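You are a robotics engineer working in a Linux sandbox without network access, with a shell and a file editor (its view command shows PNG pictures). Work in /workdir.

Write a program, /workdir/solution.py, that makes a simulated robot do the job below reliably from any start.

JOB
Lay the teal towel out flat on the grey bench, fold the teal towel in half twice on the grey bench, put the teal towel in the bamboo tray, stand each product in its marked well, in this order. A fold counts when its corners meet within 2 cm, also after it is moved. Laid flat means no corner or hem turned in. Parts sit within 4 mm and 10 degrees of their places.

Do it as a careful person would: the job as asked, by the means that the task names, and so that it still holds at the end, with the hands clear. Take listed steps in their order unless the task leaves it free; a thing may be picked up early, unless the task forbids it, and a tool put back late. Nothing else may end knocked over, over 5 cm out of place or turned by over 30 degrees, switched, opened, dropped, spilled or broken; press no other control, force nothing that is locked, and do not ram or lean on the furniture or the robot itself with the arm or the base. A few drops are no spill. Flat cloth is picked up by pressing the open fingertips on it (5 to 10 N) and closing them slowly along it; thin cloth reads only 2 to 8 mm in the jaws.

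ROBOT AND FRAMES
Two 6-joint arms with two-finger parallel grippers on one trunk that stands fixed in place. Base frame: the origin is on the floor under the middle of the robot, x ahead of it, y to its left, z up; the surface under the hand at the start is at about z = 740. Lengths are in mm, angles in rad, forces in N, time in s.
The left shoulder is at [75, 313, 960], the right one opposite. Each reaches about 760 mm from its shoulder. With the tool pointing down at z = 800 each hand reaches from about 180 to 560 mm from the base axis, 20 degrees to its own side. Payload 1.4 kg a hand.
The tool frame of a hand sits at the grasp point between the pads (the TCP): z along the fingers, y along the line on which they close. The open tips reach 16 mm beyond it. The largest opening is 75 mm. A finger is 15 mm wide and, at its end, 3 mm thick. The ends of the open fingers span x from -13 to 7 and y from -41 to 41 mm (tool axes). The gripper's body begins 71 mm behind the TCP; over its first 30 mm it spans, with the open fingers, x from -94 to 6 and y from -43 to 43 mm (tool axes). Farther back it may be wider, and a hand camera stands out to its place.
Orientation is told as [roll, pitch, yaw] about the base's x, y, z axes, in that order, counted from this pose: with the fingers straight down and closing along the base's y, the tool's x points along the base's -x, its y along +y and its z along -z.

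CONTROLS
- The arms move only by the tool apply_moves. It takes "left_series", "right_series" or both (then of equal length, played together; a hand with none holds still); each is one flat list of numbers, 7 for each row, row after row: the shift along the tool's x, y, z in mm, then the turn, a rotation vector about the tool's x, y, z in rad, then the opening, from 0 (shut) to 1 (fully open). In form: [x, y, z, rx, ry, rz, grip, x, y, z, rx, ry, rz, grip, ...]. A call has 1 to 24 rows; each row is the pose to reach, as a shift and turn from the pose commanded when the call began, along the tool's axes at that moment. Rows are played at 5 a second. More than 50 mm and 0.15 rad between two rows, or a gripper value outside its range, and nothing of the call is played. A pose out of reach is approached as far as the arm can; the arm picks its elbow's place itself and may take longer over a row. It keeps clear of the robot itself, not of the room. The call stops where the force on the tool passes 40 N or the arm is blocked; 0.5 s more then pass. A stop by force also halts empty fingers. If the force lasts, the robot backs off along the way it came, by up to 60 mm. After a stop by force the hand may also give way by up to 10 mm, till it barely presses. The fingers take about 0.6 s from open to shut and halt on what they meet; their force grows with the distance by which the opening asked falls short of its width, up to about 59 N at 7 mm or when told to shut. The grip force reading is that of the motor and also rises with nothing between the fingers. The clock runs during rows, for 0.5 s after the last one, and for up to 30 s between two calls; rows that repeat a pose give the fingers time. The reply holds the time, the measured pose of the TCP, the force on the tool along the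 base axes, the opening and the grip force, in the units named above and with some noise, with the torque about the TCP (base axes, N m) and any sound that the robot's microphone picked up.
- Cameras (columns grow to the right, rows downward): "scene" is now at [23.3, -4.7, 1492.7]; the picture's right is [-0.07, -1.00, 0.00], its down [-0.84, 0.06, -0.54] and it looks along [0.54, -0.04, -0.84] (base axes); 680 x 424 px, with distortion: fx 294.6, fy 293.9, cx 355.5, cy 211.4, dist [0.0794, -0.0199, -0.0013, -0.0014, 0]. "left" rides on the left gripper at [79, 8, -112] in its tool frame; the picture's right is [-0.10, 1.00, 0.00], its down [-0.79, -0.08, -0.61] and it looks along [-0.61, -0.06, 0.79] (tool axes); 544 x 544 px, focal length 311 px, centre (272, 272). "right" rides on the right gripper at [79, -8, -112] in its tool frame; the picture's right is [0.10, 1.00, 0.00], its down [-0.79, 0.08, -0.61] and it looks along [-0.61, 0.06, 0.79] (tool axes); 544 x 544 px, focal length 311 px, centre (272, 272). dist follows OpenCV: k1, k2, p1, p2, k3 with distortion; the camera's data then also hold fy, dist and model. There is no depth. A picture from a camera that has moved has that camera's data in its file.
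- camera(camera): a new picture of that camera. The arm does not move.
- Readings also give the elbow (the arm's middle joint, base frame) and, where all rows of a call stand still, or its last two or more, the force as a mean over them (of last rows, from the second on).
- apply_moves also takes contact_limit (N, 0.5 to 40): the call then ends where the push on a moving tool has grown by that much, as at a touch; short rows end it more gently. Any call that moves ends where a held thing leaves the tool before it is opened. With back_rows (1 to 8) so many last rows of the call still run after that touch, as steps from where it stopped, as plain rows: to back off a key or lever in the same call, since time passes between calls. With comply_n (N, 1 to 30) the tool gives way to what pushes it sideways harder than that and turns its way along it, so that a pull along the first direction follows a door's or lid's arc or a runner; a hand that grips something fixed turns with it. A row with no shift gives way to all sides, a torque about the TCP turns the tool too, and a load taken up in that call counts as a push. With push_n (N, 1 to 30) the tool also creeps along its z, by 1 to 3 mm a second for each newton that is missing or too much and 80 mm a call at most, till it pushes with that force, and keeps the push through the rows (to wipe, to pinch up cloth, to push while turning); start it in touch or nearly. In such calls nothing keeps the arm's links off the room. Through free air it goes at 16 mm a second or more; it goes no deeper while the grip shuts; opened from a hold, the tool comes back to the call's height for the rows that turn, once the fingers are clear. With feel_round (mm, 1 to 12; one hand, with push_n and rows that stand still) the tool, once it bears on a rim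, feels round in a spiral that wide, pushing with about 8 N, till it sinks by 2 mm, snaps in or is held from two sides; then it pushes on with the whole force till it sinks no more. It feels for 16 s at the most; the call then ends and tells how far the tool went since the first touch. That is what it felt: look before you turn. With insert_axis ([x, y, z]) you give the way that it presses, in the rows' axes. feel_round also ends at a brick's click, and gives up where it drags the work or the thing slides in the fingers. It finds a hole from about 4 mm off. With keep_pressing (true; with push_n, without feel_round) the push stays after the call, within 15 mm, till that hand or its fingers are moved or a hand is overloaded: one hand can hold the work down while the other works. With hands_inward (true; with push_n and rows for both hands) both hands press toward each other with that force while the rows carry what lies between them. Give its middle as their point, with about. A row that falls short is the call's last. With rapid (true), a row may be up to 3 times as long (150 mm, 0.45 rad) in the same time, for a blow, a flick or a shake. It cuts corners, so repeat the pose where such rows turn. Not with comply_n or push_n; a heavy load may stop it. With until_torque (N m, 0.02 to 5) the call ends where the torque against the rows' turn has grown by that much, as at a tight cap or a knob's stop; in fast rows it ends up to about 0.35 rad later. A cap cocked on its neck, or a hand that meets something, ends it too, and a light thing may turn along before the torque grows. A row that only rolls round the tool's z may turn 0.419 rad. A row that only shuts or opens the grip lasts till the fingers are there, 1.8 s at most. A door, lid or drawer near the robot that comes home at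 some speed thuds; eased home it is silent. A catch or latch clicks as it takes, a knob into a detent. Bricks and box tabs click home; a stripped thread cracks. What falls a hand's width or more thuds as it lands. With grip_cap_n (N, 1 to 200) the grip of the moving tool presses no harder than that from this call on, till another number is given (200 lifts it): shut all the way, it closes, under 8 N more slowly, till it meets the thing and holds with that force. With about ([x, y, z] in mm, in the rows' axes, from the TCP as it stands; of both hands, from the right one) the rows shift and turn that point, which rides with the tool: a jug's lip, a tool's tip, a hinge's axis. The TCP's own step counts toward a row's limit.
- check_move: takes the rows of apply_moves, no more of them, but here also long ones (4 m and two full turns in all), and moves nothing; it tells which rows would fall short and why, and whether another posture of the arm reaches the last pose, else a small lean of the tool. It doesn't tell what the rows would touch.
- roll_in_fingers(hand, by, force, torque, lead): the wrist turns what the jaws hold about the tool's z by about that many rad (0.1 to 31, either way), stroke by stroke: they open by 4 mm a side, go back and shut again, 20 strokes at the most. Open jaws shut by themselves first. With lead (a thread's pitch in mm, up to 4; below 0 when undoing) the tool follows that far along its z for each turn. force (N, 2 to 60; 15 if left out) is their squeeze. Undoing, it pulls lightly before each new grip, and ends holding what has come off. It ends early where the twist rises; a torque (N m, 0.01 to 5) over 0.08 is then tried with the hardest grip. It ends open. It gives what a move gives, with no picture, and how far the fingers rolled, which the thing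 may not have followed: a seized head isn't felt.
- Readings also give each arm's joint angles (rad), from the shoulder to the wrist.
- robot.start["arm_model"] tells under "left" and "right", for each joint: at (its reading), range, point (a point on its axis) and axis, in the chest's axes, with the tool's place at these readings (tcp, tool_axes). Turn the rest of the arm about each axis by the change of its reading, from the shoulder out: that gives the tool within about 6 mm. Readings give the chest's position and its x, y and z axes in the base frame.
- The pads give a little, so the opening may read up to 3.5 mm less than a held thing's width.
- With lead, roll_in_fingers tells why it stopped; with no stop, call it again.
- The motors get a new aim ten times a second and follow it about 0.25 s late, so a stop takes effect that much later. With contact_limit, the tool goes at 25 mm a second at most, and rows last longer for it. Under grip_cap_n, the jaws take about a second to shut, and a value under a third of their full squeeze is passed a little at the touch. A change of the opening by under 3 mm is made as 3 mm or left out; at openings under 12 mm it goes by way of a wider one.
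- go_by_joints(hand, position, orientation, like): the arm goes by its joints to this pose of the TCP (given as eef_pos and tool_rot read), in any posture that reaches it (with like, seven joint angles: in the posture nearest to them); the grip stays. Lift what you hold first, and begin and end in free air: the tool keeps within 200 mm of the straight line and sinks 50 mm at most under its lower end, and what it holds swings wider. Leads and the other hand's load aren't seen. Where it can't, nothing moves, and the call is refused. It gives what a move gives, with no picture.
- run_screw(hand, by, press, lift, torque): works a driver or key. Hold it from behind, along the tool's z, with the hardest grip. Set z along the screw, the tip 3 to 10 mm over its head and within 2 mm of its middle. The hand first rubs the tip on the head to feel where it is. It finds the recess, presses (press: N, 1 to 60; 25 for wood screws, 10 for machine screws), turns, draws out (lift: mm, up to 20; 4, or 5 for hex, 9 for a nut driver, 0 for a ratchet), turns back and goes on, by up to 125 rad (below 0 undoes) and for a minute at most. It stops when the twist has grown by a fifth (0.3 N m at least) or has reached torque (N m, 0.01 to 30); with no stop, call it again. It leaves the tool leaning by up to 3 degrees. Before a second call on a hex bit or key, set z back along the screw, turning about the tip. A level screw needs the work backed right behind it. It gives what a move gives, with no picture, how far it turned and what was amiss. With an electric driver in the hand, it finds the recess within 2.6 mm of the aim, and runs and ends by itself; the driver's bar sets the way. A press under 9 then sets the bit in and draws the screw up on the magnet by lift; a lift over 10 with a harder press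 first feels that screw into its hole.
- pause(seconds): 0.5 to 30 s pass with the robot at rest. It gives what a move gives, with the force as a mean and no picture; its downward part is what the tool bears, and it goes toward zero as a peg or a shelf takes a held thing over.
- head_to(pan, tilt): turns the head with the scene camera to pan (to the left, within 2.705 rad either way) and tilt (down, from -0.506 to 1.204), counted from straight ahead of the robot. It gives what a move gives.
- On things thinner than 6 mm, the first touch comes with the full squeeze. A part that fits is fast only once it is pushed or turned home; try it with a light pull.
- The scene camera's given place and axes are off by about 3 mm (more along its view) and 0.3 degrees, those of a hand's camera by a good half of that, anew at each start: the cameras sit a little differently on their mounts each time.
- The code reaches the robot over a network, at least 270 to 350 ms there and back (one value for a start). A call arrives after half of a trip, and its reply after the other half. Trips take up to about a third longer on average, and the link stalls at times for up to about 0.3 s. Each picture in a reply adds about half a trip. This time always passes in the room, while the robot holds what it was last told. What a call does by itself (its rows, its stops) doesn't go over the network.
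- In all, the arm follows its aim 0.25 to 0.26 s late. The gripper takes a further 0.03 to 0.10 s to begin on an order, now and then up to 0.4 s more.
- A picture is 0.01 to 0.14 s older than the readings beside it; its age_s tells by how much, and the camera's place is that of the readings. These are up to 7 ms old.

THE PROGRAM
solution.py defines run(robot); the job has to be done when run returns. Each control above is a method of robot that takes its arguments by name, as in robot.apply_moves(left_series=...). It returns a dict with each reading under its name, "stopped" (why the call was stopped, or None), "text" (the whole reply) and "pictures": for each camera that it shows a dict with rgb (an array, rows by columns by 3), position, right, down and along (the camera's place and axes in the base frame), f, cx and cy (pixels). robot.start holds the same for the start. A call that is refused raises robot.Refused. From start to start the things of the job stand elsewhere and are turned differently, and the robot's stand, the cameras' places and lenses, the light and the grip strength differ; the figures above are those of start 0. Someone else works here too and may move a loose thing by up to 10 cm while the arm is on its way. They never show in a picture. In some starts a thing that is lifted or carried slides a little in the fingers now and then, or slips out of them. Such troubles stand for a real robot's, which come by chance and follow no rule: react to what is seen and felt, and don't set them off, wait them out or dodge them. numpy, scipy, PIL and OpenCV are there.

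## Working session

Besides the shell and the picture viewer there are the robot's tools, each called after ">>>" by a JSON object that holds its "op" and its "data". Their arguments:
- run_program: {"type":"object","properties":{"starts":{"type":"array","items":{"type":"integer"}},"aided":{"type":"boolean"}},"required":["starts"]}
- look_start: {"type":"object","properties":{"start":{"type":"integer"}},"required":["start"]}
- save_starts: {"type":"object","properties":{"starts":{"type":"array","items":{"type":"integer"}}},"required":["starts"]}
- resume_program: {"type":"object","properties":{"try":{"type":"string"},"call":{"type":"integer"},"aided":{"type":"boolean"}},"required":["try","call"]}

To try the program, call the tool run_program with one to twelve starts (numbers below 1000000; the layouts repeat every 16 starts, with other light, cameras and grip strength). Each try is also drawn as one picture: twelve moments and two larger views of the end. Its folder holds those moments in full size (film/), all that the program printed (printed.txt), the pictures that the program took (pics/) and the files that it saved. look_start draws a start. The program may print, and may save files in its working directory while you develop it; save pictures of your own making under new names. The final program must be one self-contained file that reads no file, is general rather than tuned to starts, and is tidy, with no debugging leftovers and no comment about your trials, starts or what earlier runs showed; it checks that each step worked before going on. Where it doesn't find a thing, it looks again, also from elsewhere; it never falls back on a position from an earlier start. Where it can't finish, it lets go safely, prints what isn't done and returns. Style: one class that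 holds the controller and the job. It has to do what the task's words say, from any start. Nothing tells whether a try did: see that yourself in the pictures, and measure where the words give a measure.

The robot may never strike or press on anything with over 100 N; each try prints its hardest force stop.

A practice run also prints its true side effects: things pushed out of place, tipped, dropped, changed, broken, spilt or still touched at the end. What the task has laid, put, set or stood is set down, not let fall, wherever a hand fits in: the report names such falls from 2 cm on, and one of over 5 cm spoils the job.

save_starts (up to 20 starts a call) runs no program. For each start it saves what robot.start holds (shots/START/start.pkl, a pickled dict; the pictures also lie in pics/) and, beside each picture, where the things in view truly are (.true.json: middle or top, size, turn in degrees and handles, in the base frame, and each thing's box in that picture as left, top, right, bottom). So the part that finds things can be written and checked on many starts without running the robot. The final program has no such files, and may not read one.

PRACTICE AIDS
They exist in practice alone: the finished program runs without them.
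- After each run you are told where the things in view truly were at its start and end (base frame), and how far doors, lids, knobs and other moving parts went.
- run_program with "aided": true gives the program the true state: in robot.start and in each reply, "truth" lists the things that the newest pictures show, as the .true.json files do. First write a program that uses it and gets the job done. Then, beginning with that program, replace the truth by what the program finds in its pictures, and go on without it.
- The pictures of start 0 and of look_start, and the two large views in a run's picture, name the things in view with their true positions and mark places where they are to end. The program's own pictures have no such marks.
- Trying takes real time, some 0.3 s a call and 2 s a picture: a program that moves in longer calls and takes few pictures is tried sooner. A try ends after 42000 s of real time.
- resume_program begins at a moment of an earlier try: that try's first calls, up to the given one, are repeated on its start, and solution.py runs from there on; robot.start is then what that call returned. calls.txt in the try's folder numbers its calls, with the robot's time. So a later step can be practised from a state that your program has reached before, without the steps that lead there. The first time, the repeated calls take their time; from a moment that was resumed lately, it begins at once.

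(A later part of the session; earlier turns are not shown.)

```bash
cd /workdir && sed -n 1,700p solution.py
```

```text
"""Lay the towel flat, fold it twice, put it in the tray and stand the products in the caddy.

Lengths are in mm and angles in degrees, unless a name or comment says otherwise. A pose is a pair
(position, rotation matrix) in the base frame. The job thinks in true poses: the arms' joint offsets
are measured with the cameras first, and every command and reading is corrected for them.
"""
from contextlib import suppress
from functools import cache
from itertools import permutations, product

import cv2
import numpy as np
from scipy.ndimage import gaussian_filter1d, minimum_filter1d
from scipy.spatial.transform import Rotation

HANDS = ("left", "right")
SIDE = {"left": 1, "right": -1}
UP = np.array([0.0, 0.0, 1.0])
TOOL_DOWN = np.diag([-1.0, 1.0, -1.0])
TIP = 16.0          # the fingertips reach this far beyond the TCP
OPEN = 75.0
BENCH = 740.0
CLOTH = 745.0       # the top of one layer of towel
SAFE = 912.0        # from this height a hand and what it holds pass over the tallest product
DECK = (155, 865)   # the robot's own deck ends at this x and this z
NEAREST = 243.0     # the least x at which the fingers can pinch
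TOWEL = 315.0
TRAY_FLOOR = 745.0
CADDY_TOP = 760.0
WELL_FLOOR = 747.0
WOOD = np.array([0.80, 0.56, 0.31])  # colours are relative to the bench's grey

# Balls (x, y, z, radius) in the tool frame that cover the camera, the wrist and the gripper's body.
BALLS = np.array([[92, 0, -115, 20], [-44, 0, -166, 42], [-44, 0, -110, 42],
                  [-5, 28, -80, 18], [-5, -28, -80, 18], [-85, 28, -80, 18], [-85, -28, -80, 18]])

# By the number of layers: where a corner is pinched (along and across), the opening, the fingers' roll, how much
# that grows as they close, their least tilt, and the least gap that shows all the layers to be in the jaws.
PINCHES = {1: (19, 16, 42, 5, 0, -30, 0), 2: (17, 21, 56, 10, 20, 35, 4.2), 4: (12, 76, 60, 14, 20, 0, 5.3)}
# By the number of layers and the hand: how far short of the near corner the hand lets go, how far inwards, and how
# far the arm is to yield as it presses the flap down. The first fold is laid a little askew, as the outer layer
# loses that much on its longer way round the second.
FOLDS = {1: {"right": (32, -10, -5), "left": (46, 6, -5)}, 2: {"right": (33, 1, 4), "left": (33, -15, 8)}}
NEAT = 19           # corners that look no farther apart than this meet within 2 cm
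LIMITS = (2000, 4500, 6500), (16.5, NEAT, 36)  # as the seconds pass, a fold that looks less neat will do
PATIENCE = 8000     # s

SPINS = range(-180, 180, 20)  # the grasps that are considered for a product
TILTS = (0, 10, 20, 30, 35, 40, 45, 50, 55, 60)
ANY_TILTS = range(-130, 131, 10)
TIGHT = -10         # the least clearance of a grasp that is tried
NUDGES = ((0, 0), (-1.2, 0), (1.5, 0), (0, 0), (-3, 0), (3, 0), (0, 1.5), (0, -1.5))  # ahead and aside, try by try
GRIP = 30           # N
# The hand camera's views of things near the left arm and far from it: distance, yaw, tilt and roll.
NEAR_VIEWS = [(260, 70, 20, 0), (260, 0, 20, 0), (260, -70, 20, 0)]
FAR_VIEWS = [(280, -60, 20, 30), (340, 0, 35, 0), (280, 60, 20, -30)]

# Each product's radius and height, the radius of its cap and the cap's colour.
SHAPES = {
    "cleanser": (16, 88, 11.2, (1.15, 1.10, 1.05)),
    "toner": (14, 80, 9.8, (1.15, 0.60, 0.80)),
    "serum": (12, 66, 8.4, (1.00, 0.48, 0.16)),
    "mask": (21, 42, 20.7, (0.42, 0.90, 0.58)),
    "cream": (18, 40, 17.7, (0.60, 0.38, 0.80)),
    "eye gel": (9.5, 56, 6.6, (0.33, 0.53, 0.85)),
}

# Each product's well in the caddy's frame (x, y, radius) and the colour of the well's label.
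WELLS = {
    "cleanser": (-64, 38.3, 17.2, (1.12, 1.06, 1.00)),
    "toner": (0, 38.3, 15.2, (0.95, 0.42, 0.52)),
    "serum": (64, 38.3, 13.2, (0.95, 0.40, 0.12)),
    "mask": (-64, -23.9, 22.2, (0.35, 0.75, 0.45)),
    "cream": (0, -23.9, 19.2, (0.60, 0.37, 0.72)),
    "eye gel": (64, -23.9, 10.7, (0.30, 0.45, 0.75)),
}


# ------------------------------------------------------------------ geometry

def heading(angle):
    return np.array([np.cos(np.radians(angle)), np.sin(np.radians(angle)), 0.0])


def bearing(v):
    return np.degrees(np.arctan2(v[1], v[0]))


def unit(v):
    return v / np.maximum(np.linalg.norm(v, axis=-1, keepdims=True), 1e-9)


def at_height(p, z):
    return np.array([p[0], p[1], z], float)


def turn(vector):
    return Rotation.from_rotvec(vector).as_matrix()


def rotvec(R):
    return Rotation.from_matrix(R).as_rotvec()


def halfway(R, S):
    return turn(rotvec(S @ R.T) / 2) @ R


def swing(a, b):
    """The least rotation that takes the direction a to b."""
    return turn(unit(np.cross(a, b)) * np.arccos(np.clip(unit(a) @ unit(b), -1, 1)))


def wrapped(angle):
    return (angle + 180) % 360 - 180


def squared(angle):
    """The angle from the nearest of the base's axes."""
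    return (angle + 45) % 90 - 45


def overall(clearances):
    """The least clearance along the last axis; where several are tight, their shortfalls add up."""
    return np.maximum(clearances.min(-1), 4) - (4 - clearances).clip(0).sum(-1)


def facing(yaw=0.0, tilt=0.0, roll=0.0):
    """A tool orientation. With a positive tilt the fingers point towards yaw, away from the camera."""
    return Rotation.from_euler("ZYX", [yaw, -tilt, roll], degrees=True).as_matrix() @ TOOL_DOWN


def leaning(R, towards, angle):
    """R with the fingers swung by angle towards a bearing."""
    return turn(np.radians(angle) * heading(towards - 90)) @ R


def by_tips(p, R):
    """The pose that puts the middle of the fingertips at p."""
    return np.asarray(p, float) - TIP * R[:, 2], R


def in_base(tool, held):
    """A product's pose in the base frame, from the tool's pose and its own in the tool's frame."""
    p, R = tool
    return np.r_[p + R @ held[:3], R @ held[3:]]


def in_tool(tool, pose):
    p, R = tool
    return np.r_[(pose[:3] - p) @ R, pose[3:] @ R]


def arm_base(hand):
    return np.array([60.0, 300.0 * SIDE[hand], 960.0])


def arm_joints(hand, p, R):
    """A point on each joint's axis, the axes, the share of each of the arm's ten errors (six offsets and
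    four gains) in each joint's angle, and the angle that is left to the nearest joint limit."""
    base = arm_base(hand)
    wrist = p - 166.5 * R[:, 2] - 44.3 * R[:, 0]
    out = heading(bearing(wrist - base))
    across = np.cross(UP, out)
    pitch = np.arctan2(R[:, 2] @ out, R[2, 2]) % (2 * np.pi)
    link = out * np.sin(pitch) + UP * np.cos(pitch)
    shoulder, knuckle = base + 20 * out, wrist - 73.8 * link
    span = knuckle - shoulder
    bend = np.arccos(np.clip((span @ span - 264 ** 2 - 252.2 ** 2) / (2 * 264 * 252.2), -1, 1))
    lift = np.arctan2(span @ out, span[2]) - np.arctan2(252.2 * np.sin(bend), 264 + 252.2 * np.cos(bend))
    elbow = shoulder + 264 * (out * np.sin(lift) + UP * np.cos(lift))
    normal = np.cross(across, link)
    roll = np.arctan2(R[:, 0] @ np.cross(R[:, 2], normal), R[:, 0] @ normal)
    spare = min(1.536 - abs(pitch - lift - bend - 0.24), 2.06 - abs(roll), 2.8 - bend,
                (510 - np.linalg.norm(span)) / 150)
    gains = np.eye(6, 4) * [np.arctan2(out[1], out[0]), lift - 0.6, bend - 1.5, pitch - lift - bend - 0.8]
    return (np.array([base, shoulder, elbow, knuckle, wrist, wrist]),
            np.array([UP, across, across, across, -normal, R[:, 2]]), np.c_[np.eye(6), gains], np.degrees(spare))


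def wrist_balls(hand, p, R):
    """Balls (x, y, z, radius) that cover the hand, the wrist with its motors, and the forearm."""
    pivots, axes, _, _ = arm_joints(hand, p, R)
    forearm = [[*(pivots[3] + share * (pivots[2] - pivots[3])), 40] for share in (0.3, 0.55, 0.8)]
    motors = [[*(pivots[4] + 72 * axes[4]), 40], [*pivots[3], 45]]
    return np.r_[np.c_[BALLS[:, :3] @ R.T + p, BALLS[:, 3]], motors, forearm]


def hand_balls(opening):
    """Balls (x, y, z, radius) in the tool frame that cover the hand closely; the fingers' ends come first."""
    fingers = [(x, side * (opening / 2 + y), z, 2) for z, thick, back in
               ((15, 2, -7), (0, 6, -22), (-16, 11, -40), (-32, 17, -59), (-50, 25, -80), (-70, 25, -80))
               for side in (-1, 1) for x in (5, back / 2, back) for y in (1, thick)]
    body = [(x, y, z, 12) for x in (-6, -44, -82) for y in (-31, -10, 10, 31) for z in (-83, -105)]
    return np.r_[fingers, body, [(x, 0, -108, 12) for x in (15, 35, 55)], BALLS[:3]]


def project(view, points):
    """Pixels of points; points behind the camera land far outside the picture."""
    x, y, z = np.moveaxis((np.asarray(points, float) - view["eye"]) @ view["axes"], -1, 0)
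    x, y = (np.where(z > 10, v / np.maximum(z, 10), 9).clip(-2, 2) for v in (x, y))
    k1, k2, p1, p2 = view["dist"][:4]
    r = x * x + y * y
    s = 1 + k1 * r + k2 * r * np.minimum(r, 2.5)
    return np.stack([x * s + 2 * p1 * x * y + p2 * (r + 2 * x * x),
                     y * s + 2 * p2 * x * y + p1 * (r + 2 * y * y)], -1) * view["focal"] + view["centre"]


def sample(image, pixels, outside=0):
    """Image values at an array of pixels with two leading dimensions."""
    return cv2.remap(image, pixels.astype("f4"), None, cv2.INTER_LINEAR, borderValue=(outside,) * 3)


def relative(pose, points):
    """Points of the base frame in a thing's own frame."""
    return placed((0, 0, -pose[2]), points - at_height(pose, 0))


def ground(x0, x1, y0, y1, z, step):
    """A level grid of points: its columns run along x and its rows along y."""
    x, y = np.meshgrid(np.arange(x0, x1, step), np.arange(y0, y1, step))
    return np.dstack([x, y, np.full(x.shape, z)]).astype(float)


def corner_axes(quad, index):
    """Square axes that point out of a quadrangle at a corner, along the side that leads there and the next one."""
    diagonal = bearing(unit(quad[index] - quad[[index - 1, index - 3]]).sum(0))
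    return np.array([heading(diagonal + 45), heading(diagonal - 45), UP])


def placed(pose, points):
    """Points of a thing's own frame in the base frame; its pose is (x, y, yaw)."""
    return np.asarray(points, float) @ turn(np.radians(pose[2]) * UP).T + at_height(pose, 0)


# ------------------------------------------------------------------ edge models
# An edge model is a list of (candidates, normal, contrast, coarse). Of the candidate points the one that lies
# outermost in a picture makes the edge; contrast weighs the colour step that is met going along the normal.

def box_edges(half, profile, contrast, spacing, margin, coarse=True, centre=(0, 0), sides=(0, 90, 180, 270)):
    edges = []
    for angle in sides:
        normal, along = heading(angle), heading(angle + 90)
        reach, length = abs(normal[:2] @ half), abs(along[:2] @ half) - margin
        for t in np.linspace(-length, length, max(3, int(2 * length / spacing))):
            points = [at_height(centre, z) + (reach + out) * normal + t * along for out, z in profile]
            edges.append(((points * 3)[:3], normal, contrast, coarse))
    return edges


def caddy_edges():
    edges = box_edges((100, 65), [(0, BENCH), (0, CADDY_TOP)], (-0.6, 0, 1), 8, 6)
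    for x, y, radius, colour in WELLS.values():
        for normal in map(heading, range(0, 360, 12)):
            edges.append(([(x, y, CADDY_TOP) + radius * normal] * 3, normal, (1, 0.7, 0.3), False))
        edges += box_edges((25.2, 5.8), [(0, CADDY_TOP)], unit(WOOD - colour), 6, 3, False, (x, label_row(y)))
    return edges


def label_row(well_y):
    return 13.8 if well_y > 0 else -54.9


def product_model(name):
    """A product as seen from the side, with x across, y towards the camera and z along its axis from its middle:
    points on its edges, the edges' directions, the end face that each needs in view, and points in its cap."""
    radius, height, cap, _ = SHAPES[name]
    top = height / 2
    edges = [((side * (radius if z < top - 21 else cap), 0, z), UP, 0)
             for side in (-1, 1) for z in np.r_[np.linspace(5 - top, top - 24, 5), top - 13, top - 5]]
    for angle in range(15, 360, 30):
        edges.append((cap * heading(angle) + top * UP, heading(angle + 90), angle > 180))
    for angle in range(30, 360, 60):
        edges.append(((radius - 0.7) * heading(angle) - top * UP, heading(angle + 90), -(angle > 180)))
    inside = [(x * cap, y * cap, top + z) for x, y, z in ((0, 0.3, -2), (-0.6, 0, -4), (0.6, 0, -4), (0, 1, -8))]
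    return *(np.array(column, float) for column in zip(*edges)), np.array(inside)


def product_outline(name, pose, eye):
    """Points on a product's exact outline as seen from the eye, the outline's normals there, and each point's
    part: 0 for the sides, 1 for the foot and 2 for the cap's end."""
    radius, height, cap, _ = SHAPES[name]
    axis = unit(pose[3:])
    across = unit(np.cross(eye - pose[:3], axis))
    towards = np.cross(axis, across)
    z = np.r_[3:height - 24:2, height - 11:height - 1:2][:, None]
    r = np.where(z < height - 24, radius, cap)
    sine = (r / ((eye - pose[:3]) @ towards)).clip(0, 1)
    normals = [sine * towards + side * np.sqrt(1 - sine ** 2) * across for side in (-1, 1)]
    points = [pose[:3] + (z - height / 2) * axis + r * normal for normal in normals]
    angles = np.radians(np.arange(4, 360, 8))[:, None]
    out = np.cos(angles) * across + np.sin(angles) * towards
    for end, r, rounding in ((-axis, radius, 2.0), (axis, cap, 0.8)):
        rim = pose[:3] + (height / 2 - rounding) * end + (r - rounding) * out
        outermost = ((eye - rim) * out).sum(1) * ((eye - rim) @ end) < 0
        normal = unit(np.cross(np.cross(axis, out), eye - rim))
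        normal *= np.sign((normal * (out + end)).sum(1, keepdims=True))
        points.append((rim + rounding * normal)[outermost])
        normals.append(normal[outermost])
    return np.concatenate(points), np.concatenate(normals), np.repeat([0, 0, 1, 2], list(map(len, points)))


def underside(name, poses):
    """The height of a product's lowest point."""
    x, y, z = unit(poses[..., 3:]).T
    return poses[..., 2] - SHAPES[name][1] / 2 * abs(z) - SHAPES[name][0] * np.hypot(x, y)


def righted(pose):
    """A product's pose, made upright if it nearly is."""
    return np.r_[pose[:3], UP] if pose[5] > 0.99 else pose


def chroma(rgb):
    log = np.log(np.asarray(rgb, "f4") + 0.06)
    return log - log.mean(-1, keepdims=True)


EDGES = {name: [np.array(column) for column in zip(*edges)] for name, edges in {
    "bench": box_edges((425, 596), [(0, BENCH)], (-0.3, -0.3, -0.3), 12, 15),
    "tray": box_edges((120, 120), [(0, BENCH), (0, BENCH + 20), (-2, BENCH + 22)], (-0.6, 0, 1), 8, 16),
    "caddy": caddy_edges(),
}.items()}
FURNITURE = list(EDGES)
SMOOTHING = {hand: leaning(leaning(facing(-60 * side), -90 * side, 10), 0, -8) for hand, side in SIDE.items()}


class Unfinished(Exception):
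    """A step of the job can't be completed."""


class Job:
    """The controller of the two arms and the job that it does."""

    def __init__(self, robot):
        self.robot = robot
        self.reading = robot.start
        self.errors = {hand: np.zeros(10) for hand in HANDS}  # of the joints' readings, see arm_joints
< truncated lines 339-450 >
...ows.items()}, **options)

    def shift(self, hands, by, **options):
        return self.move({hand: [self.aim(hand, by)] for hand in hands}, **options)

    def carry(self, stations, **options):
        """Move through stations, each the (fingertips, orientation) of every hand that moves."""
        poses = [self.station(spots) for spots in stations]
        return self.move({hand: [pose[hand] for pose in poses] for hand in poses[0]}, **options)

    def travel(self, poses, **options):
        """Take the hands to these poses by a way that passes over everything on the bench. Where the arms are
        stopped, they back away from the robot and from each other and try again."""
        for _ in range(3):
            stations = [{} for _ in range(6)]
            for hand, (p, R) in poses.items():
                start, start_R = self.aim(hand)
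                start, end = start + TIP * start_R[:, 2], p + TIP * R[:, 2]
                middle_R = halfway(start_R, R)
                if np.linalg.norm(rotvec(R @ start_R.T)) > 2:  # the short way round may pass the wrist's stop
                    middle_R = facing(bearing((start + end) / 2 - arm_base(hand)), 20)
                turns = start_R, halfway(start_R, middle_R), middle_R, halfway(middle_R, R), R
                for station, tips, own_R in zip(stations, np.linspace(start, end, 5), turns):
                    station[hand] = at_height(tips, max(tips[2], SAFE - TIP)), own_R
                stations[-1][hand] = end, R
            self.carry(stations, **options)
            off = max(np.linalg.norm(self.tips(hand) - tips) for hand, (tips, _) in stations[-1].items())
            if 12 < off < 35:
                self.sent.update({hand: self.read_pose(hand) for hand in poses})
                self.carry(stations[-1:], **options)
            if off < 35:
                return True
            for hand in poses:
                ahead = np.clip(310 - self.pose(hand)[0][0], -20, 35)
                self.shift([hand], (ahead, 35 * SIDE[hand], 20), step=15)
        return False

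    def park(self, hands=HANDS):
        """Move the hands out of the scene camera's view of the bench."""
        places = {hand: np.array([260, 470 * SIDE[hand], 960]) for hand in hands}
        poses = {hand: (p, facing()) for hand, p in places.items() if np.linalg.norm(self.pose(hand)[0] - p) > 20}
        if poses:
            self.travel(poses, step=46)

    # -------------------------------------------------------------- pictures

    def look(self, camera):
        """A new picture, white-balanced on the bench, with the camera's true place."""
        picture = self.robot.camera(camera=camera)["pictures"][camera]
        view = {
            "camera": camera,
            "given": (np.array(picture["position"], float),
                      np.array([picture[axis] for axis in ("right", "down", "along")], float).T),
            "focal": np.array([picture["f"], picture.get("fy", picture["f"])]),
            "centre": np.array([picture["cx"], picture["cy"]]) - 0.5,
            "dist": picture.get("dist", [0] * 5),
            "slack": np.zeros(6),
        }
        rgb = np.asarray(picture["rgb"], "f4")
        clear = np.ones(rgb.shape[:2], "u1")
        if camera in HANDS:
            view["read"] = self.read_pose(camera)
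        self.aim_camera(view)
        for hand in HANDS:
            for part in self.arm_parts(hand, hand == camera):
                if hand == camera or ((part - view["eye"]) @ view["axes"][:, 2]).min() > 20:
                    cv2.fillConvexPoly(clear, cv2.convexHull(project(view, part).astype("i4")), 0)
        view["clear"] = clear.astype("f4")
        pixels = project(view, ground(200, 900, -500, 500, BENCH, 8))
        colours = sample(rgb, pixels)[sample(view["clear"], pixels) > 0.99]
        if len(colours) < 20:
            colours = rgb.reshape(-1, 3)
        darkest = colours.min(1)
        view["rgb"] = rgb / np.median(colours[darkest >= 0.8 * np.percentile(darkest, 95)], 0).clip(20)
        return view

    def overlook(self):
        """A picture of the whole bench with the hands out of the way."""
        self.park()
        return self.look("scene")

    def arm_parts(self, hand, own_view):
        """Points whose convex hulls cover the arm; for its own camera only the gripper."""
        p, R = self.pose(hand)
        half = self.gap(hand) / 2
        parts = [[(x, y, z) for x in (12, -96) for y in (-46, 46) for z in (-66, -130)]]
        for side in (-1, 1):
            parts.append([(x, side * (half + y), 17) for x in (6, -8) for y in (-2, 4)]
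                         + [(x, side * (half + y), z) for x in (12, -82) for y in (-2, 27) for z in (-48, -72)])
        parts = [np.array(part) @ R.T + p for part in parts]
        if not own_view:
            joints = [*arm_joints(hand, p, R)[0][1:5], R @ [-44, 0, -110] + p]
            links = [(*pair, 48) for pair in zip(joints, joints[1:])] + [(joints[3], R @ [92, 0, -115] + p, 24)]
            ball = unit(np.indices((3, 3, 3)).reshape(3, -1).T - 1.0)
            parts += [np.r_[a + radius * ball, b + radius * ball] for a, b, radius in links]
        return parts

    def aim_camera(self, view):
        """Set the view's eye and axes from its given place and the calibration, and for a hand its true pose."""
        eye, axes = view["given"]
        camera = view["camera"]
        mount = self.mounts[camera]
        if camera in HANDS:
            p, R = view["read"]
            true_p, true_R = self.true_pose(camera, p, R)
            eye, axes = true_p + true_R @ R.T @ (eye - p), true_R @ R.T @ axes
        view["eye"] = eye + axes @ mount[:3] + view["slack"][:3]
        view["axes"] = turn(view["slack"][3:]) @ axes @ turn(mount[3:])
        if camera in HANDS:
            twist = turn(view["slack"][3:])
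            view["tool"] = eye + view["slack"][:3] + twist @ (true_p - eye), twist @ true_R

    # -------------------------------------------------------------- fitting edge models to pictures

    def trace(self, view, spots, across, span, contrast=None):
        """Search span pixels to each side of these spots for an edge with the given contrast, or with any. Gives
        the edges' pixels, their strengths (0 where there is none), and where the spot is in plain view."""
        step = max(0.5, span / 20)
        offsets = np.arange(-span - 3 * step, span + 3.1 * step, step)
        pixels = spots[:, None] + offsets[:, None] * across[:, None]
        if ("light", step) not in view:
            view["light", step] = cv2.GaussianBlur(view["rgb"] ** 2, (0, 0), 1.4 * step)
        light = sample(view["light", step], pixels)
        clear = sample(view["clear"], pixels) > 0.99
        rise = (light[:, 4:] - light[:, :-4]) * (clear[:, 4:] & clear[:, :-4])[..., None]
        if contrast is None:
            weight = 0.7 / (light[:, 5:-1] + light[:, 1:-5] + 0.03)
            steps = [np.linalg.norm(weight * part, axis=2) for part in (rise[:, :-2], rise[:, 1:-1], rise[:, 2:])]
        else:
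            steps = [(contrast[:, None] * part).sum(2) for part in (rise[:, :-2], rise[:, 1:-1], rise[:, 2:])]
        before, peak, after = steps
        offsets, rows = offsets[3:-3], np.arange(len(spots))
        strong = (peak >= before) & (peak > after) & (peak > 0.05) & (before > 0) & (after > 0)
        enough = 0.6 if contrast is None else 0.3
        best = (strong * np.minimum(peak, enough) * (1 - 0.5 * (offsets / span) ** 2)).argmax(1)
        before, peak, after = before[rows, best], peak[rows, best], after[rows, best]
        shift = offsets[best] + step / 2 * (before - after) / np.minimum(before - 2 * peak + after, -1e-6)
        visible = clear[:, len(offsets) // 2 + 3]
        return spots + shift[:, None] * across, peak * (strong[rows, best] & visible), visible

    def match_edges(self, view, name, span):
        """Search for a thing's expected edges; gives points, pixels and directions, and how many are in view."""
        candidates, normals, contrast, coarse = EDGES[name]
        if view["camera"] == "scene":
            span = min(span, 4)
        pose = self.things[name]
        candidates, normals = placed(pose, candidates), placed((0, 0, pose[2]), normals)
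        spots = project(view, candidates)
        along = project(view, candidates[:, 0] + 0.1 * np.cross(UP, normals)) - spots[:, 0]
        across = unit(along[:, ::-1] * [1, -1])
        across *= np.sign(((project(view, candidates[:, 0] + 0.1 * normals) - spots[:, 0]) * across).sum(1))[:, None]
        outermost = np.arange(len(spots)), (spots * across[:, None]).sum(2).argmax(1)
        pixels, strength, visible = self.trace(view, spots[outermost], across, span, contrast)
        visible &= coarse | (span <= 8)
        if name == "bench" and view["camera"] == "scene":
            visible &= normals[:, 0] > -0.5  # the robot's own deck hides the near edge
        found = visible & (strength > 0)
        return candidates[outermost][found], pixels[found], across[found], visible.sum()

    def fit(self, views, names, spans, calibrate=(), still=False, slack=1.0):
        """Fit the named things' edges to the views, by moving the things (unless they are still), each view's
        camera within its slack, and the cameras to calibrate. Gives each view's share of edges that match."""
        hands = [hand for hand in HANDS if hand in calibrate]
        blocks = {name: (self.things[name], np.array([30, 30, 10]) * (1e-5 if still else 1)) for name in names}
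        for i, view in enumerate(views):
            blocks[i] = view["slack"], slack * np.repeat([1, 0.003], 3)
        for camera in calibrate:
            blocks["mount", camera] = self.mounts[camera], np.repeat([1.2, 0.002] if camera in HANDS else [2, 0.003], 3)
        for hand in hands:
            blocks["joints", hand] = self.errors[hand], [0.02, 0.05, 0.06, 0.07, 0.04, 0.04] + [0.015] * 4
        ends = np.cumsum([len(values) for values, _ in blocks.values()])
        columns = {key: slice(end - len(blocks[key][0]), end) for key, end in zip(blocks, ends)}
        prior = np.diag(1 / np.concatenate([sigma for _, sigma in blocks.values()]) ** 2)
        for hand in hands:  # the joints' errors mostly cancel out at the fingertips
            p = np.array([400, 300 * SIDE[hand], 780])
            pivots, axes, shares, _ = arm_joints(hand, p, facing())
            shift = np.cross(axes, p - pivots).T @ shares / 5
            prior[columns["joints", hand], columns["joints", hand]] += shift.T @ shift
        counts = np.zeros((len(views), len(names), 2))
        for span in spans:
            matches = {(i, name): self.match_edges(view, name, span) for i, view in enumerate(views) for name in names}
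            for _ in range(3):
                system = prior.copy()
                slope = prior @ np.concatenate([values * (key not in names) for key, (values, _) in blocks.items()])
                steps = {name: self.things[name].copy() for name in names}
                for (i, name), (points, pixels, across, visible) in matches.items():
                    error, rows = self.edge_errors(views[i], i, name, points, pixels, across, calibrate)
                    jacobian = np.zeros((len(error), len(prior)))
                    for key, part in rows.items():
                        jacobian[:, columns[key]] = part
                    weight = (1 + (error / (0.3 * span)) ** 2) ** -2 / (0.6 * span) ** 2
                    system += jacobian.T @ (jacobian * weight[:, None])
                    slope += jacobian.T @ (weight * error)
                    counts[i, names.index(name)] = (abs(error) < 1).sum(), visible
                change = np.linalg.solve(system, -slope)
                for key, (values, _) in blocks.items():
                    values += change[columns[key]]
                for view in views:
                    self.aim_camera(view)
                for (i, name), (points, *rest) in matches.items():
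                    matches[i, name] = placed(self.things[name], relative(steps[name], points)), *rest
        return counts[..., 0].sum(1) / np.maximum(counts[..., 1].sum(1), 40)

    def lock_on(self, view, names):
        """A first guess at an arm's errors: of several tries, the one whose edges fit its picture best."""
        hand, best = view["camera"], (-1, None)
        for pitch in np.radians([0, -3, 3]):
            for side in np.radians([0, -2.5, 2.5]):
                self.errors[hand][:] = np.r_[-0.45 * side, 0.7 * pitch, -0.9 * pitch, 1.2 * pitch, side, np.zeros(5)]
                self.mounts[hand][:] = view["slack"][:] = 0
                self.aim_camera(view)
                share = self.fit([view], names, (24, 14, 8, 5, 3), [hand], still=True)[0]
                if share > best[0]:
                    best = share, self.errors[hand].copy()
        self.errors[hand][:] = best[1]
        self.mounts[hand][:] = view["slack"][:] = 0
        self.aim_camera(view)
        return best[0]

    def edge_errors(self, view, index, name, points, pixels, across, calibrate):
        """How far the points lie from their edges, in pixels, and how that changes with each block of unknowns."""
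        error, *nudged = (((project(view, points + d) - pixels) * across).sum(1)
                          for d in np.vstack([np.zeros(3), 0.01 * np.eye(3)]))
        push = (np.array(nudged) - error).T / 0.01
        twist = np.cross(points - view["eye"], push)
        spin = np.radians(np.cross(points - at_height(self.things[name], 0), push)[:, 2])
        rows = {name: np.c_[push[:, :2], spin], index: -np.c_[push, twist]}
        camera = view["camera"]
        if camera in calibrate:
            rows["mount", camera] = -np.c_[push @ view["axes"], twist @ view["axes"]]
            if camera in HANDS:
                pivots, axes, shares, _ = arm_joints(camera, *view["read"])
                rows["joints", camera] = -(np.cross(points[:, None] - pivots, push[:, None]) * axes).sum(2) @ shares
        return error, rows

    # -------------------------------------------------------------- finding the furniture

    def find_bench(self, view):
        """The bench's pose, from its far edge and its two side edges."""
        grid = ground(450, 1400, -1000, 1000, BENCH, 4)
        grey = sample(view["rgb"], project(view, grid)).min(2) > 0.5
        grey = cv2.morphologyEx(grey.astype("u1"), cv2.MORPH_OPEN, np.ones((9, 9)))
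        outline = max(cv2.findContours(grey, cv2.RETR_EXTERNAL, cv2.CHAIN_APPROX_NONE)[0], key=cv2.contourArea)[:, 0]
        outline = grid[outline[:, 1], outline[:, 0]]
        best = (0, None)
        for yaw in np.arange(-20, 20.5, 0.5):
            x, y, _ = placed((0, 0, -yaw), outline).T
            xs, ys = np.arange(400, 800, 4), np.arange(-300, 300, 4)
            far = (abs(x - 425 - xs[:, None]) < 8).sum(1)
            sides = (abs(abs(y - ys[:, None]) - 595) < 8).sum(1)
            if far.max() + sides.max() > best[0]:
```

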